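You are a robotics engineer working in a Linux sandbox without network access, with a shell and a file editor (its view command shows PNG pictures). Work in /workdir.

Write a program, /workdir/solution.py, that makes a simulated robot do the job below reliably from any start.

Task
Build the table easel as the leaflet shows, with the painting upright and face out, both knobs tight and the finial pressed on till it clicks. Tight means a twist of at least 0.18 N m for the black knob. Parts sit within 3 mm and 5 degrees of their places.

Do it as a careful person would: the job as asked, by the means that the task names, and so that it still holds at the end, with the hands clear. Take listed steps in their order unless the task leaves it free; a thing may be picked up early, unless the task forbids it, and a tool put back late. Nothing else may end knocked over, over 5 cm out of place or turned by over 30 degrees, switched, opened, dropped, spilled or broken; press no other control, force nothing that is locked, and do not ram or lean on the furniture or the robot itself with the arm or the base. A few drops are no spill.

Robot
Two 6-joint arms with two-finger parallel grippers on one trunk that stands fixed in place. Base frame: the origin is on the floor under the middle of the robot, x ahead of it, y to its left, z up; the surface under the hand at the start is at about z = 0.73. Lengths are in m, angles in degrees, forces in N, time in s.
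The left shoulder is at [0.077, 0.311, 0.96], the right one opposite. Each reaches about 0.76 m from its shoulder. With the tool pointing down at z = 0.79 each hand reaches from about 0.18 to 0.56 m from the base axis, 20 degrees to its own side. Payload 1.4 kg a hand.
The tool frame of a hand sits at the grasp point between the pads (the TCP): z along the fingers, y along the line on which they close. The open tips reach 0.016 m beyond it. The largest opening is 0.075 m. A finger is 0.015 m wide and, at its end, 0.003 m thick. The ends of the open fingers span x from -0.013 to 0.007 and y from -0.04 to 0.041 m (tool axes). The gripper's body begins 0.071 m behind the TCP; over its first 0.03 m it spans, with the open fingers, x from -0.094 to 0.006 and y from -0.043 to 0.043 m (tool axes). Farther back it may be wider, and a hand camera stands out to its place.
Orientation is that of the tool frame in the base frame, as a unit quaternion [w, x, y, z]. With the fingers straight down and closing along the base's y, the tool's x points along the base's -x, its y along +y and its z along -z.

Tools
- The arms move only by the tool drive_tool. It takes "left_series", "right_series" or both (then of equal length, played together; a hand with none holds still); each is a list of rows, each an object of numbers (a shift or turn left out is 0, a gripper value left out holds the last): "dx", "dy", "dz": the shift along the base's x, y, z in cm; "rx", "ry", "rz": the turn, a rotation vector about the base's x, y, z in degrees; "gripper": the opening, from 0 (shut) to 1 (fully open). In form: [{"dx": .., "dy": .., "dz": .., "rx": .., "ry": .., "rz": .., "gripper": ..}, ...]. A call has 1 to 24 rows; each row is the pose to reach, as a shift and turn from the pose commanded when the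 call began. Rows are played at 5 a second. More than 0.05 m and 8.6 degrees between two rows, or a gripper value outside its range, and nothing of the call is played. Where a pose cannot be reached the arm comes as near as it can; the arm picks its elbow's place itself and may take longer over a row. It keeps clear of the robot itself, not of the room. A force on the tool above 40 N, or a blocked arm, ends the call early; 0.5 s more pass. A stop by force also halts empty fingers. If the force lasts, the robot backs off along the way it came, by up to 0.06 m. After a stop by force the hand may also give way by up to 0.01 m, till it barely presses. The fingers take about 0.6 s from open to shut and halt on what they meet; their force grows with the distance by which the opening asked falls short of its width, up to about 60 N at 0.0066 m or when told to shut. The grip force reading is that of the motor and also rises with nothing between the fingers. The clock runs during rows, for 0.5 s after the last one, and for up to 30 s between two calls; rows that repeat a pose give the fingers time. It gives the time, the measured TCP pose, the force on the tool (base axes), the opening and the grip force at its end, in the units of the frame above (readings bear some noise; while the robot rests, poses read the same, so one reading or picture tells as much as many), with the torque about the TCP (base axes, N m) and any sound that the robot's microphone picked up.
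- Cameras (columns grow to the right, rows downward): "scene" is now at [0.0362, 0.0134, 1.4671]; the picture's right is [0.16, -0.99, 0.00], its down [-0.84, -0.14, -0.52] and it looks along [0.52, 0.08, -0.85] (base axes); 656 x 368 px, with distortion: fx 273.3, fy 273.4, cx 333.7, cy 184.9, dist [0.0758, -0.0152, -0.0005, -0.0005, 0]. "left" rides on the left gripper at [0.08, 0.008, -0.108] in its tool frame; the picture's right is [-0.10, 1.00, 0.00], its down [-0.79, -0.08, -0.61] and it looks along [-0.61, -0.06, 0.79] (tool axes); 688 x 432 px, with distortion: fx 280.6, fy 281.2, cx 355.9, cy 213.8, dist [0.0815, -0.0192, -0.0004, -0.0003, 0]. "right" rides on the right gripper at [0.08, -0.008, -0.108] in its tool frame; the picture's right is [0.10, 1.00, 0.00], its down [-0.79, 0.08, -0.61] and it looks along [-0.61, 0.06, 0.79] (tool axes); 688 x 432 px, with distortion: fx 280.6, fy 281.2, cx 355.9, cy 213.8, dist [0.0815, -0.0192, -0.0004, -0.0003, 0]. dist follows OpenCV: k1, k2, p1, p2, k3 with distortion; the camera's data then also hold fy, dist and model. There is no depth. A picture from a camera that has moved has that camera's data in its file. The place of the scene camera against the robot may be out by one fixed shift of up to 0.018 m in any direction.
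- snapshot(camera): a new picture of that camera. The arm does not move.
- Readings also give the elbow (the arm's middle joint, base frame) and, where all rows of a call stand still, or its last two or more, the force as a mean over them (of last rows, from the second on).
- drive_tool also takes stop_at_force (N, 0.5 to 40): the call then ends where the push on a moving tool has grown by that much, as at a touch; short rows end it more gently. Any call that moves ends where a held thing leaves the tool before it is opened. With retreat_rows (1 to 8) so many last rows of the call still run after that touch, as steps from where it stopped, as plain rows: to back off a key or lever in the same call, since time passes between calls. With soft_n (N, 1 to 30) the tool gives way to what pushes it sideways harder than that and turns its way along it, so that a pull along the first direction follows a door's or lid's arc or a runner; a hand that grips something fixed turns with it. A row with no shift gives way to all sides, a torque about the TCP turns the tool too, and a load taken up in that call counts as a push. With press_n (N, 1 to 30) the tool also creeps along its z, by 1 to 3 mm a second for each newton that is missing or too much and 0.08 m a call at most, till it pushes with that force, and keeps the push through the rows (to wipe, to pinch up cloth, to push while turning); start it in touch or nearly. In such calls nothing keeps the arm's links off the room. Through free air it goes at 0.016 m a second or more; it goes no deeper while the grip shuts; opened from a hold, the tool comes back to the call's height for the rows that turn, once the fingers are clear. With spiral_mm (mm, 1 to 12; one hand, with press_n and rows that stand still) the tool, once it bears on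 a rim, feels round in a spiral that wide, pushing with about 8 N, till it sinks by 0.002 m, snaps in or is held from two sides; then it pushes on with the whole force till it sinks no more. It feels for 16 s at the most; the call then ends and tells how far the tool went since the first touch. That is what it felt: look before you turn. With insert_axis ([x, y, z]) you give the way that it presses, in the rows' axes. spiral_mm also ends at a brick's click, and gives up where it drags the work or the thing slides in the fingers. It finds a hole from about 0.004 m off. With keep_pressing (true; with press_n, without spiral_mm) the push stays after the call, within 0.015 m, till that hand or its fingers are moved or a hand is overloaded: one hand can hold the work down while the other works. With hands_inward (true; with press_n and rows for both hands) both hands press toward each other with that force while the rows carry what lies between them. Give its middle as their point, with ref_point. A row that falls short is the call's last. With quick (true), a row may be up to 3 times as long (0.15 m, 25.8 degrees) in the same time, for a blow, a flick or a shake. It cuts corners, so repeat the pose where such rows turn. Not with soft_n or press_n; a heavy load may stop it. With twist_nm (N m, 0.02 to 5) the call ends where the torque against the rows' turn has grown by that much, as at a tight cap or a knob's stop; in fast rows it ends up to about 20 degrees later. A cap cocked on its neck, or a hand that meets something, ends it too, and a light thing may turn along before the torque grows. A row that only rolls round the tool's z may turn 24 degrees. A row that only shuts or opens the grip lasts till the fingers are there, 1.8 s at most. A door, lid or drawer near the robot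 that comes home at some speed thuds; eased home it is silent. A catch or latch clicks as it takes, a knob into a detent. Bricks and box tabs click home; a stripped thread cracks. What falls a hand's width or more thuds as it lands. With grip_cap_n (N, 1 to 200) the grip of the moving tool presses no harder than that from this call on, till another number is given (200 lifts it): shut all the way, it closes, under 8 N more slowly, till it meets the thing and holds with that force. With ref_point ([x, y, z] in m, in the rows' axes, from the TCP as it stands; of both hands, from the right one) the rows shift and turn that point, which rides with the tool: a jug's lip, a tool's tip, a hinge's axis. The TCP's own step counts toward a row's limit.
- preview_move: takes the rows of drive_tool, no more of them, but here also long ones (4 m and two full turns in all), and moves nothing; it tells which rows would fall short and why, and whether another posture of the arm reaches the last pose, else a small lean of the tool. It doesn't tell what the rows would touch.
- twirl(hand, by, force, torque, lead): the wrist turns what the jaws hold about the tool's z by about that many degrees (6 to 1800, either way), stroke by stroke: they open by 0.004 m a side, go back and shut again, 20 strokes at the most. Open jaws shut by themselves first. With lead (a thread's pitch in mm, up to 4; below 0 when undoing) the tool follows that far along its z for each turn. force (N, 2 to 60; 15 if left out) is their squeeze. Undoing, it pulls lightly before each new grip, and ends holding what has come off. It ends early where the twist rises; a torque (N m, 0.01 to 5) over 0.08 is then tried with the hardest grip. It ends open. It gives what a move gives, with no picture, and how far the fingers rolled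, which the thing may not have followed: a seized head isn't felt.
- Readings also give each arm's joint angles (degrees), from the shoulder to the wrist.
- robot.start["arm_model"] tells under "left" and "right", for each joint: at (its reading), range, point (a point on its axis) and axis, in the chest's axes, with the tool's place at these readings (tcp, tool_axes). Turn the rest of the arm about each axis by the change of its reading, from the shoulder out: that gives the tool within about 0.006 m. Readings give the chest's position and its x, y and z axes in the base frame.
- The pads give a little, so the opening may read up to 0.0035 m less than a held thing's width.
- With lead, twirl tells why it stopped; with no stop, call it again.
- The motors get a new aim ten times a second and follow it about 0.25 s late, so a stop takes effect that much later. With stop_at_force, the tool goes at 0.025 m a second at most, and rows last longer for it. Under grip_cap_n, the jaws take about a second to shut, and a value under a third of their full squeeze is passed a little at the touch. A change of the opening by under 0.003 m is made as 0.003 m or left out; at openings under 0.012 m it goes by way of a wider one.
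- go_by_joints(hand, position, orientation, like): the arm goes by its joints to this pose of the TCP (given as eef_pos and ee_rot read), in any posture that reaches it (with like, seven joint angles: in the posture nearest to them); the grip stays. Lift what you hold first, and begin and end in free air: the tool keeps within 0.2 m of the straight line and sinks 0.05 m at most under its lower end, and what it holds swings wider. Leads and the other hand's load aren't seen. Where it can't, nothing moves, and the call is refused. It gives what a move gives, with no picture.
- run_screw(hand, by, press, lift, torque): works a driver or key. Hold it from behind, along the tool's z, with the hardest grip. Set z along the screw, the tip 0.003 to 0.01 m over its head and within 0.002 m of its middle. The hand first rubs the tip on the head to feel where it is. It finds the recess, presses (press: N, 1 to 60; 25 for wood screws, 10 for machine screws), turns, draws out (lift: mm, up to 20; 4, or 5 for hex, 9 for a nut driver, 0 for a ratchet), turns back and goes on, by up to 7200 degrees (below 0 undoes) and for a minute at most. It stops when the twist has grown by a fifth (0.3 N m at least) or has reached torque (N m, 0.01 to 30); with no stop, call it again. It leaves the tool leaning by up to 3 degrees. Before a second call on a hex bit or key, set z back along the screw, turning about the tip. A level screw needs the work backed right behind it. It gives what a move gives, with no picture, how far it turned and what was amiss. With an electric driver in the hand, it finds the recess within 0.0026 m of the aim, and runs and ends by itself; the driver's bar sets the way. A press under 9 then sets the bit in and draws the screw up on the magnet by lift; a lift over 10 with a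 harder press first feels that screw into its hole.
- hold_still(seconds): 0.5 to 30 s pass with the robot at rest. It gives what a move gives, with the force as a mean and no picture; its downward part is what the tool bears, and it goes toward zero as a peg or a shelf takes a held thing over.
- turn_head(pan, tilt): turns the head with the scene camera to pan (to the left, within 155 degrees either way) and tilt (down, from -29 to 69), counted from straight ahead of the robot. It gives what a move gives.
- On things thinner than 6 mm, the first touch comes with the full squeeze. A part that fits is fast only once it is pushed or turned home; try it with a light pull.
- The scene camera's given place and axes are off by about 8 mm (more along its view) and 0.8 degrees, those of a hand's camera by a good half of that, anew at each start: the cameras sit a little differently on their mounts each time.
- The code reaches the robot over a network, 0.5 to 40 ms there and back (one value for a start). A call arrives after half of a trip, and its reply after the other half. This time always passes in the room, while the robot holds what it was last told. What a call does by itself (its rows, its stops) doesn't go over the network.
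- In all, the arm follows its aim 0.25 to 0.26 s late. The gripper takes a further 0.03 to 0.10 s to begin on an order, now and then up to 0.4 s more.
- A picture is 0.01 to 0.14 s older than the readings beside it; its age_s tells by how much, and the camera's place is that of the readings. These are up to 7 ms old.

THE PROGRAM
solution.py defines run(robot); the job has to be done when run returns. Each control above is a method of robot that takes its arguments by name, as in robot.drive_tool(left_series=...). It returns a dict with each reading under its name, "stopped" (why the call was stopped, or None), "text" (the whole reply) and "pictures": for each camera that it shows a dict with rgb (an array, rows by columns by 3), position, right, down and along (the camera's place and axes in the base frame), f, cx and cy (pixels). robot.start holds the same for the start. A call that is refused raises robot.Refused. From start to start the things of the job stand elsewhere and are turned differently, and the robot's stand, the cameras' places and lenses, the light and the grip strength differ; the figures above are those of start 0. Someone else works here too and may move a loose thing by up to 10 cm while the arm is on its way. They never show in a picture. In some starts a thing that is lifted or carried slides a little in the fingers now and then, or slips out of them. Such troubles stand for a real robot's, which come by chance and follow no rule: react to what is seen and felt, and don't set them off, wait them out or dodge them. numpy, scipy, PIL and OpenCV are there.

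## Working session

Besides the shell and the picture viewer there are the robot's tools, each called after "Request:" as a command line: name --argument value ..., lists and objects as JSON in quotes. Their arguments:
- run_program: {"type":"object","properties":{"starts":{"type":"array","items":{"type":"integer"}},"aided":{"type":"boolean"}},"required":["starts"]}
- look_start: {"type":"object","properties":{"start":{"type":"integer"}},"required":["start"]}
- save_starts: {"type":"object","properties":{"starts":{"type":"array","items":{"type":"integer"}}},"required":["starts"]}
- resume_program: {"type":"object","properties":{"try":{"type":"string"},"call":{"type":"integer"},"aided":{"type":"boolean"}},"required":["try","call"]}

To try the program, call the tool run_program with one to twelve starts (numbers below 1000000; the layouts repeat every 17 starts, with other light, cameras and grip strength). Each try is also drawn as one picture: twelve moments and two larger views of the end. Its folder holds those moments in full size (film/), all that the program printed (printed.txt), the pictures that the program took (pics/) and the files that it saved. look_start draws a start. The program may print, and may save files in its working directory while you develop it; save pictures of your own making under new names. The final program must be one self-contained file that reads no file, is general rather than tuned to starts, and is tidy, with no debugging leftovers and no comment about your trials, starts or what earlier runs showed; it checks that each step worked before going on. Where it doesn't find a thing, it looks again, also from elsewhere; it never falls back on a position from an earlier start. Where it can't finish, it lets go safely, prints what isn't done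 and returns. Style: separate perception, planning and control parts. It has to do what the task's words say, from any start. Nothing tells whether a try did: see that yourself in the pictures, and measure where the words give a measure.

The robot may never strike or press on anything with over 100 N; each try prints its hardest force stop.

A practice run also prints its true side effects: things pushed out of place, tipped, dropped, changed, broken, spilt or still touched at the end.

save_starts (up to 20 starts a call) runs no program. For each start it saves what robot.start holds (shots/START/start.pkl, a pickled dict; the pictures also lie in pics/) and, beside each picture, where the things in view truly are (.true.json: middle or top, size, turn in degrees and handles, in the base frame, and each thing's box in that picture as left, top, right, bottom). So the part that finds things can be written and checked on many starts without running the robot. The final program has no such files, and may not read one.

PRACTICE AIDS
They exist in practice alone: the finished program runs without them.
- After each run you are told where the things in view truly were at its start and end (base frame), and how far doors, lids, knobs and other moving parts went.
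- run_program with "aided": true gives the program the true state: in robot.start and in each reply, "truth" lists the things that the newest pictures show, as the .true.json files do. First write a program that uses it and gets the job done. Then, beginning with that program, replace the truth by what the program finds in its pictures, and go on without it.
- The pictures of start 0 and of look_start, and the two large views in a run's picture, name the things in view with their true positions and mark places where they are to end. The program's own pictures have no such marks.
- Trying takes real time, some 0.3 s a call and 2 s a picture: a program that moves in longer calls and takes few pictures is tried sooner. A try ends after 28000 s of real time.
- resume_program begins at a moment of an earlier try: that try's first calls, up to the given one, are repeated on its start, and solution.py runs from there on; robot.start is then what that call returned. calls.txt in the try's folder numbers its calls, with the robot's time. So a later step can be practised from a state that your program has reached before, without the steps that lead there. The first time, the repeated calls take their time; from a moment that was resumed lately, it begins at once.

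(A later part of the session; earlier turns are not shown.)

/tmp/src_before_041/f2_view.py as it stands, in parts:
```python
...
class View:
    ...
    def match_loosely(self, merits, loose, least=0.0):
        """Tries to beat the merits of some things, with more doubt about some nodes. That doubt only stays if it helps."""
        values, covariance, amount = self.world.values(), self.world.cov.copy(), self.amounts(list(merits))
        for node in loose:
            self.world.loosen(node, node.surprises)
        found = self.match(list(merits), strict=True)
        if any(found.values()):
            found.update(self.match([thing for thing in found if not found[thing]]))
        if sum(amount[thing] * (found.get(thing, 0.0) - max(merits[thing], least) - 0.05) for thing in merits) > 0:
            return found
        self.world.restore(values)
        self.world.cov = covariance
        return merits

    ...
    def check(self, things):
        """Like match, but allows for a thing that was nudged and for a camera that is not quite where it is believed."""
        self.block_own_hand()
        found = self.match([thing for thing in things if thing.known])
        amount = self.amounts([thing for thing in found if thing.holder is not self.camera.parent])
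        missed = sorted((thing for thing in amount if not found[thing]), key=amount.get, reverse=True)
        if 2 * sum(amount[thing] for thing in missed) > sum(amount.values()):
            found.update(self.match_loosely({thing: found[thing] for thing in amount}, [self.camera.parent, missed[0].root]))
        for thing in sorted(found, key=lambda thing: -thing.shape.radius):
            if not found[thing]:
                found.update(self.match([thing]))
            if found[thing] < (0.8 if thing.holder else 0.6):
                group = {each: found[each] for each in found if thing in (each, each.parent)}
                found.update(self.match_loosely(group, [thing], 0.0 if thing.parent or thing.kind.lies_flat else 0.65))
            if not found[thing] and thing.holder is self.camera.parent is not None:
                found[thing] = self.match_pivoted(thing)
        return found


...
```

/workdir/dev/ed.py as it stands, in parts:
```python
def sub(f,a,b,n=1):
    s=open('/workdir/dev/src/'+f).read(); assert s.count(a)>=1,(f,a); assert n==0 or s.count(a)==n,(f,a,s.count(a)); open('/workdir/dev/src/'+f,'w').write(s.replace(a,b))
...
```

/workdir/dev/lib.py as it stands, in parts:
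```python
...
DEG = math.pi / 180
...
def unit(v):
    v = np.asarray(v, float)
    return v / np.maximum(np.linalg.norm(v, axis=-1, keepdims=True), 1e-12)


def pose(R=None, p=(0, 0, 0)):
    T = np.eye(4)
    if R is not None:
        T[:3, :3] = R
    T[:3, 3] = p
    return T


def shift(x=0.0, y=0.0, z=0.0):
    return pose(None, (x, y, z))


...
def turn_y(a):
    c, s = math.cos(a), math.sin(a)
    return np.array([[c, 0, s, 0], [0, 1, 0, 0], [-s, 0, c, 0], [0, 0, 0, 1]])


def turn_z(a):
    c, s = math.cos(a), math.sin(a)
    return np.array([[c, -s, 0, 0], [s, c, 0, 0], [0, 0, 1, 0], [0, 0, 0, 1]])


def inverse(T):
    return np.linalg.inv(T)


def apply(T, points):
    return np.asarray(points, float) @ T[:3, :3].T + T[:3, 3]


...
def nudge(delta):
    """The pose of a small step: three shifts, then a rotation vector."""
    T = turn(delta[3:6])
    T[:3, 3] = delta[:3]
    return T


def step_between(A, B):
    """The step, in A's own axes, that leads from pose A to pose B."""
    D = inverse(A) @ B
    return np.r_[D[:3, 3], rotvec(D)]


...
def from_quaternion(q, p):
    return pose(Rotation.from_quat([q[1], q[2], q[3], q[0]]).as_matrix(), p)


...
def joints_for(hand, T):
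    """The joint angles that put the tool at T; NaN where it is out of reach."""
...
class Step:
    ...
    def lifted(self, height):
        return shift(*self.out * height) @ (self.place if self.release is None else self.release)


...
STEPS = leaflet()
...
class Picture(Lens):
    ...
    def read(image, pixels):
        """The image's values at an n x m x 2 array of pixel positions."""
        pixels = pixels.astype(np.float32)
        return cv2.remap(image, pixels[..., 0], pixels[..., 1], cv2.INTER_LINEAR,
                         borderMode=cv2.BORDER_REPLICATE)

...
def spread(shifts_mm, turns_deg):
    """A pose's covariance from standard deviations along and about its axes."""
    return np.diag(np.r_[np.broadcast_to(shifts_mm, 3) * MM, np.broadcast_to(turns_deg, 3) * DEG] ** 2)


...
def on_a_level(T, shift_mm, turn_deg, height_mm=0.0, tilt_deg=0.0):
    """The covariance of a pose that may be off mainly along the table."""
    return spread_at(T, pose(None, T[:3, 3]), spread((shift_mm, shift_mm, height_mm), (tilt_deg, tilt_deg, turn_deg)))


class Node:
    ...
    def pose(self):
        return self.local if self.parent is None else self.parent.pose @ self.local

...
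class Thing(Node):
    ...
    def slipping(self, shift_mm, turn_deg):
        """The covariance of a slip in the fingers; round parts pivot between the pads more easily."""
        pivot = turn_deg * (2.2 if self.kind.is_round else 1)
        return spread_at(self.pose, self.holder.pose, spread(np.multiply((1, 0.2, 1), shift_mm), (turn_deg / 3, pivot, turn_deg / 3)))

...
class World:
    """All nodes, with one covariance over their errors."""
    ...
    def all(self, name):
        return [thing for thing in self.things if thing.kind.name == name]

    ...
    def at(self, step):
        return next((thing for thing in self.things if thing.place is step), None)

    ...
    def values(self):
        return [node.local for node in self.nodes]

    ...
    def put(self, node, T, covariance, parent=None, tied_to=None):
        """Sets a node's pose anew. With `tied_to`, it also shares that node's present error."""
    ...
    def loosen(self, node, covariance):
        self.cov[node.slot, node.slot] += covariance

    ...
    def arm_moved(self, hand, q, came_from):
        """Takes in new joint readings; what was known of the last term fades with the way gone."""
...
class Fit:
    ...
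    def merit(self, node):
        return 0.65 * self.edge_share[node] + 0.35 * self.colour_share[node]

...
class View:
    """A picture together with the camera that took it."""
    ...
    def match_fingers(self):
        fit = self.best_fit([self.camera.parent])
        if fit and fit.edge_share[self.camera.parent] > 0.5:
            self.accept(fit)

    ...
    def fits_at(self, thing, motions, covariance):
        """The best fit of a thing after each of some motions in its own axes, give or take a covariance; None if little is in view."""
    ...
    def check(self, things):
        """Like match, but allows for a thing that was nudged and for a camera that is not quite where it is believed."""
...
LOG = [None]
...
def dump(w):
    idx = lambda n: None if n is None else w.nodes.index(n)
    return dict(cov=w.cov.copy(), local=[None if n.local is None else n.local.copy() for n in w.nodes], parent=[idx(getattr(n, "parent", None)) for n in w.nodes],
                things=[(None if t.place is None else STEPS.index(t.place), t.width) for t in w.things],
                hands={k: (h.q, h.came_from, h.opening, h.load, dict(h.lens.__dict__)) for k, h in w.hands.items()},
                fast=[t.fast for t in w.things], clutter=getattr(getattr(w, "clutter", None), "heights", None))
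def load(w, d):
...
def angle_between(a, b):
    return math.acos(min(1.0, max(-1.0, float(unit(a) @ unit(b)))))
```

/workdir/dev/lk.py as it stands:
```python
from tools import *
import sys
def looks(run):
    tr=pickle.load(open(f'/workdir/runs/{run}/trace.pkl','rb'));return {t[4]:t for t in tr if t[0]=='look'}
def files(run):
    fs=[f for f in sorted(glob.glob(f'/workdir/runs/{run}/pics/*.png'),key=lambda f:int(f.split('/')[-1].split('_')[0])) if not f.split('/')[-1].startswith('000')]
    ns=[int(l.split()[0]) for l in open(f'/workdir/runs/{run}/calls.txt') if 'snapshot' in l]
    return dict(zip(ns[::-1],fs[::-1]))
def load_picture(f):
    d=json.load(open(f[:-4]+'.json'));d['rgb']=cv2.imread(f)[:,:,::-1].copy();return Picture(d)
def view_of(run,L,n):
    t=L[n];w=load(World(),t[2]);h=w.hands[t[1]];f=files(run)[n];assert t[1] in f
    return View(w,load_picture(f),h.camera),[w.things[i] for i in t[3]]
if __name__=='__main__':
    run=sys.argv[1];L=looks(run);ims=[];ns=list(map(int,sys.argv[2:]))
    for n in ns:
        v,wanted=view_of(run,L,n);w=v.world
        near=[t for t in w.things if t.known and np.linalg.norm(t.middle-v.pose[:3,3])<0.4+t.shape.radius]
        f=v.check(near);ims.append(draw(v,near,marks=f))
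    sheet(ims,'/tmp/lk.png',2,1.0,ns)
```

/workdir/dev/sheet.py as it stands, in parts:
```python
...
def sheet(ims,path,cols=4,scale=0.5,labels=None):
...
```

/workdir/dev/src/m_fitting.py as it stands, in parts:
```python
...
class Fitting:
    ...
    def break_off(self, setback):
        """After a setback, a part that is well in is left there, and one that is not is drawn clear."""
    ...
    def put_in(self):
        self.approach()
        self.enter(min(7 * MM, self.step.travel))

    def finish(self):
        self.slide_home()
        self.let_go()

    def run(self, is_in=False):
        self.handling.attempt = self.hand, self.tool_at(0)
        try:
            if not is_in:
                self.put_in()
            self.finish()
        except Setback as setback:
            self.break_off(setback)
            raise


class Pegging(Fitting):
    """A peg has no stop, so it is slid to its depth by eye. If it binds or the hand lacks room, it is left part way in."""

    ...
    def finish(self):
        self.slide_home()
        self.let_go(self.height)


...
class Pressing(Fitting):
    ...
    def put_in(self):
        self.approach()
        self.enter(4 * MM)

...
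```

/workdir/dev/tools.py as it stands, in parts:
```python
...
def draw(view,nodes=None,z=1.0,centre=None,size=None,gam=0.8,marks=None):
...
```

```bash
cd /workdir/dev; cat > q1.py <<'EOF'
from lk import *
P='/workdir/runs/043_start102/pics/'
def cam(f):
    d=json.load(open(P+f+'.json'));return pose(Rotation.from_matrix(np.c_[d['right'],d['down'],d['along']]).as_matrix(),d['position'])
w=World();L=w.hands['left'];A=cam('238_left')@inverse(L.camera.local)
B=from_quaternion([0.125, 0.637, 0.755, 0.086],[0.5081, 0.0304, 0.8538])
D=inverse(A)@B;r=Rotation.from_matrix(D[:3,:3]).as_rotvec();print('tool rotvec',r/DEG,np.linalg.norm(r)/DEG,'shift',D[:3,3]*1e3,'world axis',A[:3,:3]@unit(r))
a=unit(r);t=D[:3,3];print('along',t@a*1e3);c=np.linalg.lstsq(np.eye(3)-D[:3,:3],t-a*(t@a),rcond=1e-6)[0];print('centre tool',c*1e3,'world',apply(A,c))
print(A);print(B);print(PARKED/DEG,STIFFNESS)
print(cam('242_right')[:3,3])
EOF
python q1.py; grep -n "def best_outlook" -A48 src/*.py | cut -d- -f3- | grep -v "# DEV"
```

```text
tool rotvec [-1.46 37.74  0.98] 37.78238765210654 shift [-65.12   9.47  10.94] world axis [0.95 0.13 0.27]
along 12.265954184081533
centre tool [-16.72  -3.24  99.82] world [0.53 0.01 0.76]
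[[ 0.04  0.95  0.31  0.5 ]
 [ 0.76  0.18 -0.63  0.08]
 [-0.65  0.26 -0.71  0.82]
 [ 0.    0.    0.    1.  ]]
[[-0.16  0.94  0.3   0.51]
 [ 0.98  0.17 -0.03  0.03]
 [-0.08  0.29 -0.95  0.85]
 [ 0.    0.    0.    1.  ]]
[-23.   0.  92.  78.  90. -20.] [80. 80. 80. 10. 10. 10.]
[ 0.29 -0.16  0.89]
src/i_motion.py:175:    def best_outlook(self, hand, nodes, foci, doubt, space, shunned):
        """The posture whose picture of the nodes would leave the least doubt(covariance), and that doubt."""
        def rated(posture):
            return posture, math.prod(self.judge_view(hand, posture, lambda view: doubt(view.promise(nodes))))

        is_shunned = any(np.linalg.norm(hand.camera.pose[:3, 3] - place) < 0.01 for place in shunned)
        best = (hand.q, math.inf) if is_shunned else rated(hand.q)
        for focus, distances in itertools.product(foci, (CLOSE_RANGE, FAR_RANGE)):
            best = min([best, *map(rated, self.outlooks(hand, focus, space, distances, 14, shunned))], key=lambda pair: pair[1])
            if best[1] < 0.9 * MM:
                break
        return best

    def best_close_look(self, thing):
        """The hand and the new posture whose picture would best tell which way round a part lies, or None."""
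        longest = np.diag(np.ptp(thing.shape.skin, axis=0))[np.ptp(thing.shape.skin, axis=0).argmax()]
        foci, best = apply(thing.pose, thing.shape.heart + np.outer((-0.45, 0, 0.45), longest)), (2.0, None)
        for hand, focus in itertools.product([hand for hand in self.world.hands.values() if hand is not thing.holder], foci):
            for posture in self.outlooks(hand, focus, self.space(arm=self.world.other(hand)), CLOSE_RANGE, 8):
                amount, effort = self.judge_view(hand, posture, lambda view: view.telling(thing))
                best = max(best, (amount / effort * (effort > 1.03), (hand, posture)), key=lambda pair: pair[0])
        return best[1]

    def sight(self, lens, camera, unseen, points):
        """How well (0 to 1) a camera at that pose sees each point, and from which direction."""
        local = apply(inverse(camera), points)
        way, distance = unit(camera[:3, 3] - points), np.linalg.norm(local, axis=1)
        pixels = lens.project(local)
        seen = (local[:, 2] > 0.05) & lens.inside(pixels, 20) & ~unseen.take(lens.index_of(pixels))
        for thing in self.world.things:
            if thing.known and apply(thing.pose, thing.shape.corners)[:, 2].max() > TABLE_Z + 0.045:
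                back = inverse(thing.pose)
                seen &= ~thing.shape.hides(apply(back, camera[:3, 3]), apply(back, points))
        return seen * np.clip(way[:, 2] / 0.8, 0, 1) * np.minimum(0.3 / distance, 1) ** 2, way

    def best_overview(self, hand, points, shots):
        """The posture whose picture adds the most to what the shots show of some points, and how much that is."""
        earlier = [self.sight(shot.picture, shot.pose, shot.unseen, points) for shot in shots]
        fingers = grown(hand.lens.silhouette(hand_shapes(inverse(hand.camera.local), hand.opening)[:3]), 12)

        def gain(posture):
            quality, way = self.sight(hand.lens, hand.frames_at(posture)[6] @ hand.camera.local, fingers, points)
            for seen, before in earlier:
                quality = quality * (1 - seen * (0.5 + 0.5 * np.exp(-np.sum((way - before) ** 2, 1) / 0.4 ** 2)))
            return quality.sum() / (1 + 0.15 * np.linalg.norm((posture - hand.q) * JOINT_REACH))

        nearness = np.exp(-np.linalg.norm(points - hand.shoulder.pose[:3, 3], axis=1) / 0.15)
        need = np.prod([1 - 0.6 * seen for seen, _ in earlier], 0) * nearness
        space = self.space(arm=self.world.other(hand))
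```

```bash
cd /workdir/dev; sed -n '/^class Thing/,/^class Hand/p' src/f1_world.py; sed -n '/^class World/,$p' src/f1_world.py | sed -n 1,75p; grep -n "class Fit\b\|class Fit:" -A45 src/f2_view.py | cut -d- -f2-; grep -n -i "peg" src/c1_parts.py src/c3_steps.py | head -20
```

```text
class Thing(Node):
    def __init__(self, slot, kind):
        super().__init__(slot, None, None)
        self.kind, self.shape = kind, kind.shape
        self.place, self.width, self.fast, self.last_middle = None, 0.0, False, None
        self.leads = np.zeros(len(kind.ways_round) - 1)

    @property
    def other_ways(self):
        """The other ways round that it may still lie, as no picture has given the believed one a clear lead over them."""
        return self.kind.ways_round[1:][self.leads < CLEAR_LEAD]

    @property
    def known(self):
        return self.root.local is not None

    @property
    def holder(self):
        return self.parent if isinstance(self.parent, Hand) else None

    @property
    def root(self):
        return self.parent.root if isinstance(self.parent, Thing) else self

    @property
    def middle(self):
        return apply(self.pose, self.shape.middle)

    def slipping(self, shift_mm, turn_deg):
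        """The covariance of a slip in the fingers; round parts pivot between the pads more easily."""
        pivot = turn_deg * (2.2 if self.kind.is_round else 1)
        return spread_at(self.pose, self.holder.pose, spread(np.multiply((1, 0.2, 1), shift_mm), (turn_deg / 3, pivot, turn_deg / 3)))

    @property
    def surprises(self):
        """The covariance of a slip in the fingers, or of a nudge."""
        if self.holder:
            return self.slipping(4, 7)
        if self.place and self.place.hosts:
            sliding = {"peg": spread((0.4, 0.4, 3.5), 0.5), "painting": spread((6, 1.5, 1), (3, 0.8, 1))}
            return sliding.get(self.kind.name, spread(1.5, 0.8))
        if self.kind.lies_flat:
            return on_a_level(self.pose, 4, 1.5)
        return on_a_level(self.pose, 4, min(25, 0.25 / self.shape.radius), 1, 2)


class Hand:
class World:
    """All nodes, with one covariance over their errors."""

    def __init__(self):
        self.cov, self.nodes = np.zeros((0, 0)), []
        self.room, self.clutter = [(MOUNT, np.eye(4)), (TRUNK, np.eye(4))], None
        self.hands = {name: self._add(Hand, np.diag(Hand.DOUBT.ravel() ** 2), name) for name in HANDS}
        for name, hand in self.hands.items():
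            hand.shoulder = self._add(Node, spread((8, 3, 3), (0.3, 0.6, 0.3)), None, SHOULDER[name] @ turn_y(-0.8 * DEG))
            hand.camera = self._add(Node, spread((3, 3, 5.5), 0.35), hand, CAMERA_MOUNT[name])
        self.head, self.lens = (self._add(Node, np.zeros((6, 6)), None, np.eye(4)) for _ in range(2))
        self.things = [self._add(Thing, np.zeros((6, 6)), kind)
                       for name, kind in KINDS.items() for _ in range(HOW_MANY[name])]
        self.origin = self._add(Node, np.zeros((6, 6)), None, np.eye(4))

    def _add(self, node_type, covariance, *arguments):
        size = len(self.cov)
        self.cov = block_diag(self.cov, covariance)
        self.nodes.append(node_type(slice(size, len(self.cov)), *arguments))
        return self.nodes[-1]

    def all(self, name):
        return [thing for thing in self.things if thing.kind.name == name]

    def one(self, name):
        return self.all(name)[0]

    def other(self, hand):
        return self.hands[OTHER[hand.name]]

    def at(self, step):
        return next((thing for thing in self.things if thing.place is step), None)

    def misplacement(self, step):
        """The shift of a step's part, in its own axes, from where it belongs on its hosts."""
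        thing, places = self.at(step), [self.at(host).pose @ inverse(host.place) @ step.place for host in step.hosts]
        return (thing.middle - np.mean([apply(T, thing.shape.middle) for T in places], 0)) @ thing.pose[:3, :3]

    def held_by(self, hand):
        return next((thing for thing in self.things if thing.parent is hand), None)

    def values(self):
        return [node.local for node in self.nodes]

    def restore(self, values):
        for node, local in zip(self.nodes, values):
            node.local = local

    def correct(self, change):
        for node in self.nodes:
            if node.local is not None:
                node.correct(change)

    def put(self, node, T, covariance, parent=None, tied_to=None):
        """Sets a node's pose anew. With `tied_to`, it also shares that node's present error."""
        node.parent, node.local = parent, T if parent is None else inverse(parent.pose) @ T
        G = np.zeros((6, len(self.cov)))
        if tied_to is not None:
            G = self.slope(tied_to, None, T) - (0 if parent is None else self.slope(parent, None, T))
        shared = G @ self.cov
        self.cov[node.slot, :], self.cov[:, node.slot] = shared, shared.T
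        self.cov[node.slot, node.slot] = shared @ G.T + covariance

    def relabel(self, thing, motion):
        """Describes a thing by one of its look-alike poses."""
        thing.local, A = thing.local @ motion, adjoint(inverse(motion))
        self.cov[thing.slot, :] = A @ self.cov[thing.slot, :]
        self.cov[:, thing.slot] = self.cov[:, thing.slot] @ A.T

    def forget(self, thing):
        if thing.known:
            thing.last_middle = thing.middle
        self.put(thing, None, np.zeros((6, 6)))
        thing.leads[:] = 0

6:class Fit:
    """A match of some nodes to a picture, not yet taken into the covariance."""
    values: list
    change: np.ndarray
    slope: np.ndarray
    information: np.ndarray
    surprise: float
    edge_share: dict
    colour_share: dict
    amount: dict
    edges: Samples

    def holds(self, node, strict=False):
        """Whether the picture shows the node there. Clear edges make up for colours lost in glare."""
        amount, merit = (9, 0.6) if strict else (5, 0.52)
        glares = self.amount[node] > 12 and self.edge_share[node] > 0.78
        return self.amount[node] >= amount and self.merit(node) > merit and (glares or self.colour_share[node] > 0.35)

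    def is_exact(self, thing):
        """A peg in its hole looks much like the walnut behind it, so its depth only counts where an end is clear."""
        if not (thing.place and thing.kind.name == "peg"):
            return True
        at_end = (self.edges.owner == list(self.amount).index(thing)) & (np.abs(self.edges.local[:, 2]) > 22.4 * MM)
        return self.edges.support[at_end].sum() > 0.12 * (View.edge_weights(self.edges)[at_end].sum() + 2)

    def merit(self, node):
        return 0.65 * self.edge_share[node] + 0.35 * self.colour_share[node]

    @property
    def worth(self):
        return sum(math.sqrt(amount) * (self.merit(node) - 0.3) for node, amount in self.amount.items()) - 0.02 * self.surprise

    def lead_over(self, rival):
        """How strongly the picture speaks for this fit against another, by the edges that they do not share."""
        return (self.edges.support[unshared(self.edges, rival.edges)].sum()
                - rival.edges.support[unshared(rival.edges, self.edges)].sum())


def unshared(edges, others):
    """Which samples of some edges have no like among those of others."""
    mine, theirs = (np.c_[each.pixel, 8 * each.normal * each.normal[:, :1]] for each in (edges, others))
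    return cKDTree(theirs).query(mine)[0] > 3


class View:
    """A picture together with the camera that took it."""
src/c1_parts.py:100:def make_peg():
src/c1_parts.py:103:    return Kind("peg", shape, rests=[turn_x(90 * DEG)],
src/c1_parts.py:176:    """The fittings board, with the pegs' cradles at -y and the painting's blocks at +x."""
src/c1_parts.py:186:    make_base(), make_bar("upright", 22, 219, 5.8, 250), make_bar("mast", 26, 241, 8, 252), make_peg(), make_ledge(),
src/c1_parts.py:189:SEATS = {"peg": [at_mm(x, -100, 19) @ turn_x(90 * DEG) for x in (-100, -50)],
src/c1_parts.py:191:HOW_MANY = {name: 2 if name in ("upright", "peg", "collar", "knob") else 1 for name in KINDS}
src/c3_steps.py:32:        add(f"{side} peg", at_mm(x, 0, 22) @ turn_x(-90 * DEG), [upright], 32, [(0, 0, 24)], -Y)
```

```bash
cd /workdir/dev; cat > q2.py <<'EOF'
from lk import *
P='/workdir/runs/043_start102/pics/'
def cam(f):
    d=json.load(open(P+f+'.json'));return pose(Rotation.from_matrix(np.c_[d['right'],d['down'],d['along']]).as_matrix(),d['position'])
def setq(w,f):
    h=w.hands[f.split('_')[1]];w.arm_moved(h,joints_for(h.name,cam(f)@inverse(CAMERA_MOUNT[h.name])),np.zeros(6));return h
def view(w,f):
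    h=setq(w,f);p=load_picture(P+f+'.png');h.lens=p;return View(w,p,h.camera)
def fresh(head):
    w=World();setq(w,'222_right');L=setq(w,'238_left');L.opening=0.009
    B=turn_z(head*DEG);st=STEPS[4];c=apply(L.pose,(0,0,0.007));off=apply(B@EASEL@st.lifted(0.004),(0,0,-0.018))
    B=shift(c[0]-off[0],c[1]-off[1],TABLE_Z)@B;base=w.one('base');w.put(base,B,on_a_level(B,6,3),None,L);base.place=STEPS[0]
    for s,t in zip(STEPS[1:4],[w.one('mast')]+w.all('upright')): w.put(t,B@EASEL@s.place,spread(0.5,0.5),base,base);t.place=s
    return w
print([s.name for s in STEPS[:6]])
best=None
for head in (-168,-163,-158,-153,-148):
    w=fresh(head);E=[t for t in w.things if t.known];f=view(w,'219_left').check(E);sc=sum(f.values());print(head,sc)
    if best is None or sc>best[0]: best=sc,w
w=best[1];E=[t for t in w.things if t.known];L=w.hands['left']
for f in ['222_right','224_right','226_right','229_left','231_left','234_right','236_right']:
    v=view(w,f);v.match_fingers();print(f,np.round(list(v.check(E).values()),2))
peg=w.all('peg')[0];peg.width=0.01;st=STEPS[4];host=w.at(st.hosts[0])
w.put(peg,host.pose@inverse(host.place.place)@st.lifted(0.015),spread((1,1,4),2),L,host);E.append(peg)
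def ang(): return angle_between(peg.pose[:3,2],(host.pose@inverse(host.place.place)@st.place)[:3,2])/DEG
for f in ['234_right','236_right','231_left']:
    print(f,np.round(list(view(w,f).check(E).values()),2),ang())
pickle.dump(dump(w),open('/tmp/w102.pkl','wb'))
ims=[]
for f in ['238_left','239_right','242_right']:
    v=view(w,f);w.loosen(peg,peg.slipping(.45,.7));r=v.check(E);print(f,{t.kind.name:round(float(m),2) for t,m in r.items()},'peg tilt',ang());ims.append(draw(v,E,3.0,peg.middle,(500,500),marks=r))
sheet(ims,'/tmp/lk.png',3,1.0,[206,207,210])
w=load(World(),pickle.load(open('/tmp/w102.pkl','rb')));peg=w.all('peg')[0];E=[t for t in w.things if t.known and t is not peg]
v=view(w,'238_left');v.check(E);pads=inverse(peg.local)@shift(z=7*MM)
for a,ft in zip((-50,-32,-16,0,16,32,50),v.fits_at(peg,[pads@turn_y(a*DEG)@inverse(pads) for a in (-50,-32,-16,0,16,32,50)],peg.slipping(3,4))): print(a,ft and (round(ft.merit(peg),2),round(ft.amount[peg],1)))
EOF
python q2.py
```

```text
['base', 'mast', 'left upright', 'right upright', 'left peg', 'right peg']
-168 2.683825292571045
-163 2.695370305131555
-158 2.614565159760117
-153 3.331395098331127
-148 3.2883975176236344
222_right [0.85 0.92 0.88 0.78]
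224_right [0.85 0.93 0.89 0.89]
226_right [0.9  0.89 0.87 0.79]
229_left [0.93 0.94 0.91 0.73]
231_left [0.95 0.94 0.92 0.61]
234_right [0.8  0.9  0.78]
236_right [0.83 0.87 0.86 0.82]
234_right [0.77 0.89 0.65 0.62] 0.3649605706100167
236_right [0.85 0.88 0.85 0.7  0.83] 4.3690552657263035
   0.0   pivoted peg [0.   0.   0.47 0.43 0.   0.35]
231_left [0.95 0.94 0.92 0.74 0.  ] 4.359063490573037
   0.0   pivoted peg [0.   0.52 0.   0.4  0.   0.  ]
238_left {'base': 0.95, 'upright': 0.75, 'mast': 0.9, 'peg': 0.0} peg tilt 4.260435344242472
239_right {'base': 0.88, 'upright': 0.8, 'mast': 0.84, 'peg': 0.6} peg tilt 3.5618087259745157
242_right {'upright': 0.85, 'mast': 0.82, 'base': 0.88, 'peg': 0.6} peg tilt 1.1028891036323205
-50 None
-32 (np.float64(0.53), np.float64(14.5))
-16 None
0 None
16 (np.float64(0.32), np.float64(17.9))
32 None
50 None
```

View /tmp/lk.png

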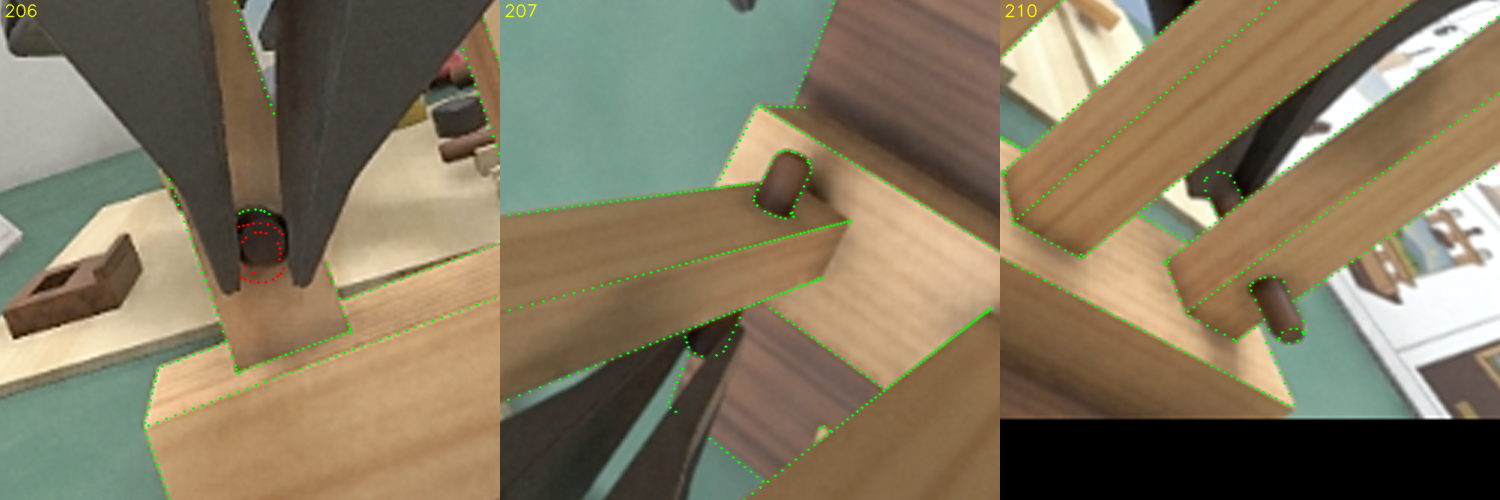

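```bash
cd /workdir/dev; sed -n '1,/^def fresh/p' q2.py | head -n -1 > q3.py; cat >> q3.py <<'EOF'
import lib,io
lib.LOG[0]=io.StringIO()
rng=np.random.default_rng(int(sys.argv[1]));st=STEPS[4]
for k in range(14):
    w=load(World(),pickle.load(open('/tmp/w102.pkl','rb')));peg=w.all('peg')[0];E=[t for t in w.things if t.known];host=w.at(st.hosts[0]);L=w.hands['left']
    setq(w,'231_left');w.put(peg,host.pose@inverse(host.place.place)@st.lifted(rng.uniform(0.012,0.018))@nudge(rng.normal(size=6)*np.r_[[0.0007]*3,[1.5*DEG]*3]),np.zeros((6,6)),L,L);w.loosen(peg,peg.slipping(.5,.8))
    out=[]
    for f in ['238_left','239_right','242_right']:
        v=view(w,f)
        if f=='238_left': w.loosen(peg,peg.slipping(.45,.7))
        lib.LOG[0]=io.StringIO();r=v.check(E);out.append('%.2f %4.1f%s'%(r.get(peg,-1),angle_between(peg.pose[:3,2],(host.pose@inverse(host.place.place)@st.place)[:3,2])/DEG,'p' if 'pivoted' in lib.LOG[0].getvalue() else ' '))
    print(' | '.join(out))
EOF
nproc; for s in 1 2 3; do OMP_NUM_THREADS=1 python q3.py $s > /tmp/q3_$s.txt & done; wait; paste /tmp/q3_?.txt
```

```text
2
0.00  1.7p | 0.72 11.1  | 0.57  1.6 	0.65 44.3p | 0.00 44.3  | 0.00 44.3 	-1.00  0.7  | 0.63  3.2  | 0.61  0.4 
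0.00  1.8p | 0.62  1.9  | 0.61  2.4 	0.00  0.8p | 0.67  2.0  | 0.62  0.7 	0.00  0.7p | 0.58  1.1  | 0.64  1.3 
0.00  1.1p | 0.61  0.9  | 0.61  1.1 	0.00  1.7p | 0.66  1.7  | 0.65  2.5 	0.00  1.8p | 0.66  1.6  | 0.63  1.4 
0.00  2.6p | 0.67 10.7  | 0.65  1.7 	-1.00  3.2  | 0.67  1.4  | 0.59  1.2 	0.00  2.8p | 0.64  3.5  | 0.67  3.4 
0.00  2.8p | 0.82 10.1  | 0.00 10.1 	0.00  2.1p | 0.69  2.0  | 0.64  2.3 	0.00  1.7p | 0.63  2.9  | 0.62  1.7 
0.00  2.2p | 0.70  1.5  | 0.60  1.5 	0.00  0.3p | 0.71  0.3  | 0.64  1.1 	-1.00  2.2  | 0.68  3.8  | 0.69  3.5 
0.00  1.1p | 0.72  1.4  | 0.62  1.2 	-1.00  1.7  | 0.70  1.6  | 0.60  1.6 	0.00  2.5p | 0.68  2.0  | 0.64  2.5 
0.00  1.1p | 0.69  9.3  | 0.00  9.3 	0.00  2.1p | 0.75  5.4  | 0.65  2.5 	0.00  1.3p | 0.64  0.9  | 0.00  0.9 
0.00  0.4p | 0.64  0.7  | 0.65  0.9 	0.62 30.7  | 0.00 30.7  | 0.00 30.7 	-1.00  2.2  | 0.71  7.2  | 0.61  1.9 
0.00  3.1p | 0.70 11.8  | 0.55  3.8 	-1.00  3.7  | 0.75  5.8  | 0.70  4.4 	0.00  4.1p | 0.61  4.8  | 0.57  1.5 
-1.00  1.3  | 0.62  1.7  | 0.66  2.8 	0.00  2.2p | 0.67  2.3  | 0.58  1.9 	0.00  2.0p | 0.72  2.1  | 0.62  3.0 
0.00  2.8p | 0.71  3.9  | 0.57  1.8 	0.00  1.3p | 0.66  1.8  | 0.60  0.9 	-1.00  1.7  | 0.64  0.9  | 0.64  1.6 
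0.00  1.0p | 0.75 10.8  | 0.63  2.2 	0.00  2.5p | 0.72  1.7  | 0.63  2.5 	0.00  3.4p | 0.70  2.7  | 0.60  3.5 
0.00  3.1p | 0.71  1.2  | 0.62  1.1 	0.00  1.0p | 0.62  1.0  | 0.53  0.9 	0.00  2.3p | 0.65  0.2  | 0.00  0.2 
```

```bash
cd /workdir/dev; cat > q4.py <<'EOF'
import re,glob
for f in sorted(glob.glob('/workdir/runs/0[34]*/log.txt')):
    L=open(f).read().split('\n')
    for i,l in enumerate(L):
        if ' look ' not in l: continue
        m=re.search(r"look (\w+) #(\d+).*?\[\('(\w+)', ([\d.]+|None), '\[(.*?)\|(.*?)\]'\)(, \()?",l)
        if not m or not m[7] or m[3] in('knob','finial','collar'): continue
        r=sum(float(x)**2 for x in m[6].split())**.5
        if r>11:
            nxt=[re.search(r"look (\w+) #(\d+).*?\[\('(\w+)', ([\d.]+|None), '\[(.*?)\|(.*?)\]'\)",x) for x in L[i+1:i+14] if ' look ' in x][:2]
            prev=[x for x in L[max(0,i-8):i] if 'move to' in x or 'seen' in x][-1:]
            print(f.split('/')[3],m[1],m[2],m[3],m[4],'%.0f'%r,[(n[1],n[4],round(sum(float(x)**2 for x in n[6].split())**.5)) for n in nxt if n],prev and re.search('height (\S+)',prev[0])[1])
EOF
python q4.py 2>/dev/null | head -50; grep -h "pivoted" /workdir/runs/0[34]*/log.txt | awk '{print $3}' | sort | uniq -c; grep -n "match_pivoted\|\.surprises" src/*.py | cut -c1-170
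```

```text
034_start65 right 203 peg 0.85 23 [('right', '0.91', 2), ('right', '0.89', 1)] 46.0
042_start115 right 288 peg 0.84 14 [('left', '0.0', 0), ('right', '0.94', 1)] 44.9
      2 finial
      2 ledge
      2 painting
     87 peg
      1 rail
src/f2_view.py:246:            self.world.loosen(node, node.surprises)
src/f2_view.py:273:    def match_pivoted(self, thing):
src/f2_view.py:346:                found[thing] = self.match_pivoted(thing)
src/l1_skills.py:66:                self.world.loosen(other, 0.3 ** 2 * other.surprises)
src/l1_skills.py:205:        self.world.put(thing, hand.pose @ inverse(grasp.tool[0]), thing.surprises)
src/l2_scouting.py:109:        note("  head #%d" % self.rig.robot.count, view.amounts([base])[base].round(), view.merits_at(base, [np.eye(4)], base.surprises))  # DEV
src/l2_scouting.py:110:        if not base.holder and view.amounts([base])[base] > 10 and view.merits_at(base, [np.eye(4)], base.surprises)[0] < 0.5:
src/n_job.py:41:        self.world.loosen(thing, thing.surprises)
```

```bash
cd /workdir/dev; grep -H "pivoted" /workdir/runs/0*/log.txt | python -c "
import sys,re
rows=[]
for l in sys.stdin:
    v=[float(x) for x in re.search(r'\[(.*)\]',l)[1].split()]
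    rows.append((max(v),l.split('/')[3],l.split(':',1)[1].strip()))
rows.sort(reverse=True)
print(len(rows))
for r in rows[:14]: print(*r)
"; grep -n -B3 -A6 "pivoted peg" /workdir/runs/034_start65/log.txt | cut -c1-190 | head -40; sed -n 268,284p src/f2_view.py
```

```text
94
0.9 042_start114 854.1   pivoted rail [0.31 0.57 0.9  0.29 0.17 0.27]
0.79 038_start87 2114.2   pivoted finial [0.4  0.68 0.63 0.73 0.79 0.61]
0.61 042_start115 568.3   pivoted peg [0.55 0.52 0.54 0.61 0.   0.24]
0.61 041_start97 377.2   pivoted peg [0.38 0.29 0.   0.61 0.   0.46]
0.6 042_start115 462.6   pivoted peg [0.44 0.39 0.6  0.47 0.   0.  ]
0.59 040_start91 394.1   pivoted peg [0.59 0.   0.   0.59 0.   0.  ]
0.58 042_start100 466.0   pivoted peg [0.37 0.   0.   0.58 0.   0.48]
0.58 041_start98 508.6   pivoted peg [0.   0.   0.58 0.55 0.54 0.  ]
0.58 041_start96 2094.1   pivoted finial [0.52 0.53 0.56 0.58 0.56 0.37]
0.58 040_start88 494.5   pivoted peg [0.34 0.19 0.   0.58 0.   0.  ]
0.57 042_start100 544.4   pivoted peg [0.   0.   0.   0.57 0.   0.  ]
0.57 040_start88 445.0   pivoted peg [0.41 0.   0.   0.57 0.   0.3 ]
0.56 042_start115 558.1   pivoted peg [0.34 0.   0.   0.51 0.56 0.46]
0.56 042_start114 432.4   pivoted peg [0.   0.   0.56 0.   0.53 0.3 ]
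        return fits

    def merits_at(self, thing, motions, covariance):
        return np.array([fit.merit(thing) if fit else 0.0 for fit in self.fits_at(thing, motions, covariance)])

    def match_pivoted(self, thing):
        """Tries a held part at other angles between the pads; gives its merit, or 0."""
        pads = inverse(thing.local) @ shift(z=7 * MM)
        motions = [pads @ turn_y(angle * DEG) @ inverse(pads) for angle in (-50, -32, -16, 16, 32, 50)]
        merits = self.merits_at(thing, motions, thing.slipping(3, 4))
        note("  pivoted", thing.kind.name, merits.round(2))  # DEV
        if merits.max() < 0.68:
            return 0.0
        self.world.relabel(thing, motions[merits.argmax()])
        self.world.loosen(thing, thing.slipping(3, 4))
        return self.match([thing]).get(thing, 0.0)
```

```bash
cd /workdir/dev; grep -B7 -A14 "pivoted finial" /workdir/runs/038_start87/log.txt | cut -c1-200; sed -n '/^class Pressing/,/^class Turning/p' src/m_fitting.py | grep -v "# DEV"
```

```text
2096.5   examine finial 95.8
2096.5   leads finial [19.4]
2096.5  route finial 2.5 right goal [ 0.  6. 33.] [-0.   -0.61 -0.79] [-1.  0.  0.] [0.33, -0.076, 0.983]
2105.6   look right #1034 2 bad: [] [('finial', 0.79, '[0.5 -0.1 -0.2|0.0 0.0 0.0]')]
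2107.5   look right #1036 2 bad: [] [('finial', 0.73, '[-0.7 0.3 -0.5|0.1 0.0 -0.1]')]
2111.2   reach [0.9 -1.6 -0.3|0.1 0.2 0.2]
2112.1   grip 0.0218 0.023600000000000003 55.4
2114.2   pivoted finial [0.4  0.68 0.63 0.73 0.79 0.61]
2114.2   look right #1041 2 bad: [] [('finial', 0.76, '[-0.4 -5.7 -4.2|-13.2 0.3 -0.2]')]
2114.2  route finial 1.0 right goal [ 0.  2. 40.] [ 0.01 -0.42 -0.91] [-1.   -0.   -0.01] [0.33, -0.076, 0.983]
2114.2 CHECKPOINT 1041 holding finial
2123.6   move to 23.0: height 24.0 off [[1.0, -1.1, 0.0]] rot [-0.1 -0.   0.1] sd 1.63 F [3.2, -1.3, 3.1] base [339. -32.] 168
2123.6   look right #1045 9 bad: [] [('finial', 0.92, '[-0.0 -0.1 0.0|-0.1 0.1 -0.0]'), ('mast', None, '[0.8 1.0 -0.7|0.1 -0.1 0.0]')]
2123.6   seen height 24.7 off [[0.6, -1.6, 0.0]] rot [-0.4  0.1  0.1] sd 1.07 F [3.2, -1.3, 3.1] base [339. -32.] 168
2123.6   outlook 1.07 -> 0.59
2129.5   look left #1047 7 bad: [] [('finial', 0.85, '[-1.1 0.7 5.6|9.1 3.6 0.1]'), ('mast', 0.7, '[-0.5 0.5 0.9|0.1 0.1 -0.0]')]
2129.5   seen height 29.4 off [[-0.7, -1.1, 0.0]] rot [8.6 3.7 0.2] sd 1.12 F [2.7, -2.4, 3.7] base [339. -32.] 168
2129.5   outlook 1.14 -> 0.41
2136.9   look left #1050 11 bad: [] [('finial', 0.82, '[-0.8 5.0 0.9|4.4 1.2 0.7]'), ('mast', 0.7, '[-0.5 -0.3 0.2|-0.0 0.1 0.0]')]
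2136.9   seen height 31.0 off [[-1.2, 3.8, -0.0]] rot [13.1  4.8  0.8] sd 1.33 F [2.6, -2.2, 3.1] base [339. -32.] 168
2136.9   outlook 1.31 -> 0.49
2141.7   look left #1052 10 bad: [] [('finial', 0.84, '[0.4 -0.5 0.2|0.1 0.2 0.5]'), ('mast', 0.74, '[0.2 -0.0 -0.1|0.0 -0.0 -0.0]')]
class Pressing(Fitting):
    """The finial is pushed on till it clicks."""

    def __init__(self, *arguments):
        super().__init__(*arguments)
        self.clicks_before = self.rig.clicks

    def put_in(self):
        self.approach()
        self.enter(4 * MM)

    def finish(self):
        for force in (3, 3, 8, 14, 19, 23, 27, 31, 35):
            height = self.height
            self.move(max(height - 5 * MM, -MM), 0.003, force)
            self.move(min(height, max(self.height, 0.0)))
            self.review()
            if self.rig.clicks > self.clicks_before:
                self.thing.fast = True
                return self.let_go()
        raise Setback("the finial does not click")


# ======================================================================
# Control, part 5: screwing the knobs on
# ======================================================================

THREAD_PITCH = 1.0 * MM
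SPIN_STEP = 7.5 * DEG


class Turning(Fitting):
```

```bash
cd /workdir/dev; sed -n '/^class Turning/,/^class Tightening/p' src/m_fitting.py | grep -v "# DEV"; grep -n "is_round" src/*.py | cut -c1-150; sed -n 1,6p src/f2_view.py; grep -n "^CLEAR_LEAD" src/*.py
```

```text
class Turning(Fitting):
    """Strokes about a stud's axis, along which the tool need not lie."""

    def spins(self):
        """The longest clockwise series of spins that the arm can go through."""
        spins = -np.arange(96) * SPIN_STEP
        postures = self.hand.joints_to_reach(np.array([self.tool_at(self.step.travel / 2, spin) for spin in spins]))
        good = joint_room(postures) > 7 * DEG
        if self.thing.holder:
            above = np.array([self.tool_at(self.step.travel + STAND_OFF, spin) for spin in spins])
            good &= joint_room(self.hand.joints_to_reach(above)) > 1.5 * DEG
        balls = arm_balls(self.hand.frames_at(postures[good]), hand_balls(self.thing.width + TAKING_SLACK))
        good[good] = self.planner.space(without=self.thing).clearance(balls) > 3 * MM
        runs = [list(run) for is_good, run in itertools.groupby(range(len(spins)), good.item) if is_good]
        if max(map(len, runs), default=0) < 5:
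            raise Setback(f"the {self.hand.name} hand has no room to turn the {self.step.name}")
        return spins[max(runs, key=len)[:26]]

    def sweep(self):
        return [self.tool_at(self.step.travel / 2, spin) for spin in self.spins()[::-3]] + super().sweep()

    def stroke(self, start, end, height, per_row=SPIN_STEP, **options):
        tools = [self.tool_at(height, start + t * (end - start)) for t in eased(abs(end - start) / per_row)]
        self.rig.follow(self.hand, self.hand.joints_to_reach(np.array(tools)), free=False, **options)

    @property
    def torque(self):
        """How hard the knob holds against the hand, with the arm's own friction."""
        return np.dot(self.rig.reply[f"{self.hand.name}_torque"], self.out)


class Threading(Turning):
    """Sets a knob on its stud and gives it a first stroke, so that it stays there."""

    def put_in(self):
        spins = self.spins()
        self.world.relabel(self.thing, turn_z(-spins[0]))
        self.approach()
        travel, end = self.step.travel, spins[-1] - spins[0]
        for count in range(6):
            self.hover(count >= 1)
            self.move(travel - 4 * MM, force=0.5)
            self.review(0.5 * MM)
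            if np.linalg.norm(self.offsets) < (2.5 * MM if self.height < travel - MM else 1.9 * MM):
                self.stroke(0, end, travel - 3.5 * MM, 6 * DEG, push=self.push_of(1.0))
                self.review(0.5 * MM)
                if abs(self.height - (travel - 2.5 * MM)) < 1.8 * MM and np.abs(self.offsets).max() < 1.5 * MM:
                    return
                self.stroke(end, 0, travel + 3 * MM, twist_nm=0.25)
            self.move(travel + 2 * HOVER, free=True)
        raise Setback(f"the {self.step.name} does not take the thread")

    def finish(self):
        self.let_go(self.height)


class Tightening(Turning):
src/b_shapes.py:82:        is_round = len(rings[0]) > 4
src/b_shapes.py:85:            self._edges(a, b, np.roll(n, 1, 0), n, not is_round, trust, is_round)
src/b_shapes.py:92:                self._edges(ring, np.roll(ring, -1, 0), a, b, crease, np.multiply(rim, trust), is_round)
src/b_shapes.py:93:        points = np.concatenate([r[::2] if is_round else r for r in rings])
src/c1_parts.py:27:    is_round: bool = False
src/c1_parts.py:64:        spins = [turn_z(a) for a in np.arange(0, 2 * math.pi - 1e-6, step)] if self.is_round else [np.eye(4)]
src/c1_parts.py:104:                twins=[np.eye(4), turn_x(math.pi)], is_round=True, grips=grips, ends=[(0, 0, -24), (0, 0, 24)])
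src/c1_parts.py:151:                twins=[np.eye(4), turn_x(math.pi)], is_round=True,
src/c1_parts.py:158:                is_round=True, grips=[((0, 0, 8), X, 28, 0), ((0, 0, 8), Z, 16, 1.0)], mass=0.01, steady=2)
src/c1_parts.py:165:                is_round=True, grips=[((0, 0, 24.5), X, 23.6, 0), ((0, 0, 6), X, 18, 0.2)], mass=0.01, steady=2)
src/f1_world.py:76:        pivot = turn_deg * (2.2 if self.kind.is_round else 1)
src/g_finder.py:211:            ends = self.poses(guesses)[:, :3, 2 if self.kind.is_round else 0] * self.shape.radius / 2
src/h_space.py:77:        for flip, (x, z, pad_cost) in itertools.product((1,) if kind.is_round and axis[2] == 0 else (1, -1), PAD_SPOTS):
src/j_routes.py:249:        spots = self.free_spots(kind, space, 30 if kind.is_round else 150)
src/j_site.py:43:                distinct(traits, -(own + tightness.min(0)), 1.0, 12 if kind.is_round else 50) for own in (cost, all_grasps.cost)]))
# ======================================================================
# Perception, part 4: matching the belief to a picture
# ======================================================================

@dataclass(eq=False)
class Fit:
src/f1_world.py:5:CLEAR_LEAD = 1.5
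```

```bash
cd /workdir/dev; cp -r src /tmp/src_before_045; cat > e1.py <<'EOF'
from ed import *
sub('f1_world.py','''        self.place, self.width, self.fast, self.last_middle = None, 0.0, False, None
''','''        self.place, self.width, self.fast, self.guided, self.last_middle = None, 0.0, False, False, None
''')
sub('f1_world.py','''        """The covariance of a slip in the fingers; round parts pivot between the pads more easily."""
        pivot = turn_deg * (2.2 if self.kind.is_round else 1)
''','''        """The covariance of a slip in the fingers; round parts pivot between the pads more easily, unless the easel guides them."""
        pivot = min(2.2 * turn_deg, 2.5 if self.guided else 90) if self.kind.is_round else turn_deg
''')
sub('f2_view.py','''# ======================================================================

@dataclass(eq=False)
class Fit:''','''# ======================================================================

# A small part before a dark hole may look as if it had pivoted between the pads, so only a match this good counts for that.
PIVOT_MERIT = 0.76


@dataclass(eq=False)
class Fit:''')
sub('f2_view.py','''        for node in loose:
            self.world.loosen(node, node.surprises)
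''','''        grips = {thing: thing.local for thing in merits if thing.holder and thing.kind.is_round}
        for node in loose:
            self.world.loosen(node, node.surprises)
''')
sub('f2_view.py','''        if sum(amount[thing] * (found.get(thing, 0.0) - max(merits[thing], least) - 0.05) for thing in merits) > 0:
            return found
''','''        gain = sum(amount[thing] * (found.get(thing, 0.0) - max(merits[thing], least) - 0.05) for thing in merits)
        pivoted = [thing for thing, grip in grips.items() if np.linalg.norm(step_between(grip, thing.local)[3:]) > 14 * DEG]
        if gain > 0 and all(found.get(thing, 0.0) > PIVOT_MERIT for thing in pivoted):
            return found
''')
sub('f2_view.py','''        if merits.max() < 0.68:
''','''        if merits.max() < (PIVOT_MERIT if thing.kind.is_round else 0.68):
''')
sub('f2_view.py','''            if not found[thing] and thing.holder is self.camera.parent is not None:
''','''            if not (found[thing] or thing.guided) and thing.holder is self.camera.parent is not None:
''')
sub('m_fitting.py','''                self.put_in()
            self.finish()
        except Setback as setback:
            self.break_off(setback)
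            raise
''','''                self.put_in()
            self.thing.guided = self.thing.kind.is_round
            self.finish()
        except Setback as setback:
            self.break_off(setback)
            raise
        finally:
            self.thing.guided = False
''')
EOF
python e1.py; python build.py r5.py; sed -i 's/    out=\[\]/    out=[];peg.guided=len(sys.argv)>2/' q3.py; (for s in 1 2; do OMP_NUM_THREADS=1 python q3.py $s g > /tmp/q3_$s.txt & done; wait; OMP_NUM_THREADS=1 python q3.py 2 > /tmp/q3_3.txt & OMP_NUM_THREADS=1 python q3.py 5 > /tmp/q3_4.txt; wait); paste /tmp/q3_?.txt
```

```text
4162 lines
0.00  1.7  | 0.62  3.2  | 0.57  2.0 	0.00  3.3  | 0.66  3.0  | 0.67  2.0 	0.00  3.3p | 0.66  3.0  | 0.65  2.8 	0.00  2.0p | 0.65  0.8  | 0.63  1.4 
0.00  1.8  | 0.62  1.9  | 0.63  1.7 	0.00  0.8  | 0.64  0.8  | 0.60  0.7 	0.00  0.8p | 0.67  2.0  | 0.62  0.7 	-1.00  2.3  | 0.63  1.7  | 0.53  1.7 
0.00  1.1  | 0.61  0.9  | 0.54  0.8 	0.00  1.7  | 0.66  1.7  | 0.65  2.0 	0.00  1.7p | 0.66  1.7  | 0.65  2.5 	-1.00  1.2  | 0.73  2.3  | 0.64  0.6 
0.00  2.6  | 0.62  1.0  | 0.52  0.6 	-1.00  3.2  | 0.58  4.9  | 0.64  3.1 	-1.00  3.2  | 0.67  1.4  | 0.59  1.2 	0.00  3.2p | 0.65 11.5  | 0.00 11.5 
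0.00  2.8  | 0.68  4.0  | 0.53  3.1 	0.00  2.1  | 0.64  1.3  | 0.60  2.0 	0.00  2.1p | 0.69  2.0  | 0.64  2.3 	0.00  0.8p | 0.66  0.8  | 0.53  0.7 
0.00  2.2  | 0.55  2.8  | 0.62  2.3 	0.00  0.3  | 0.63  1.0  | 0.62  1.7 	0.00  0.3p | 0.71  0.3  | 0.64  1.1 	-1.00  2.0  | 0.74  2.1  | 0.73  4.5 
0.00  1.1  | 0.72  1.4  | 0.60  1.5 	-1.00  1.7  | 0.70  1.6  | 0.60  1.6 	-1.00  1.7  | 0.70  1.6  | 0.60  1.6 	0.00  3.3p | 0.65  3.6  | 0.56  3.1 
0.00  1.1  | 0.62  1.7  | 0.62  0.8 	0.00  2.1  | 0.66  2.6  | 0.00  2.6 	0.00  2.1p | 0.75  5.4  | 0.65  2.5 	0.00  1.6p | 0.77  9.1  | 0.57  2.2 
0.00  0.4  | 0.64  0.7  | 0.60  0.5 	0.00  1.4  | 0.66  1.8  | 0.54  1.4 	0.00  1.4p | 0.66  1.8  | 0.62  1.4 	0.00  1.9p | 0.60  3.9  | 0.00  4.0 
0.00  3.1  | 0.63  2.3  | 0.65  3.0 	-1.00  3.7  | 0.63  2.0  | 0.64  2.9 	-1.00  3.7  | 0.75  5.8  | 0.70  4.4 	0.00  0.7p | 0.60  3.1  | 0.59  0.9 
-1.00  1.3  | 0.62  1.7  | 0.65  2.2 	0.00  2.2  | 0.67  2.3  | 0.58  1.9 	0.00  2.2p | 0.67  2.3  | 0.58  1.9 	0.00  2.8p | 0.63  2.5  | 0.53  2.5 
0.00  2.8  | 0.65  2.9  | 0.61  2.7 	0.00  1.3  | 0.66  1.8  | 0.60  0.9 	0.00  1.3p | 0.66  1.8  | 0.60  0.9 	0.00  1.4p | 0.70 10.6  | 0.62  1.2 
0.00  1.0  | 0.64  2.5  | 0.62  0.8 	0.00  2.5  | 0.72  1.7  | 0.00  1.7 	0.00  2.5p | 0.72  1.7  | 0.63  2.5 	0.00  1.0p | 0.65  1.3  | 0.65  1.6 
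0.00  3.1  | 0.63  2.2  | 0.61  1.8 	0.00  1.0  | 0.62  1.0  | 0.62  1.3 	0.00  1.0p | 0.62  1.0  | 0.53  0.9 	0.00  0.8p | 0.76  1.0  | 0.58  0.8 
```

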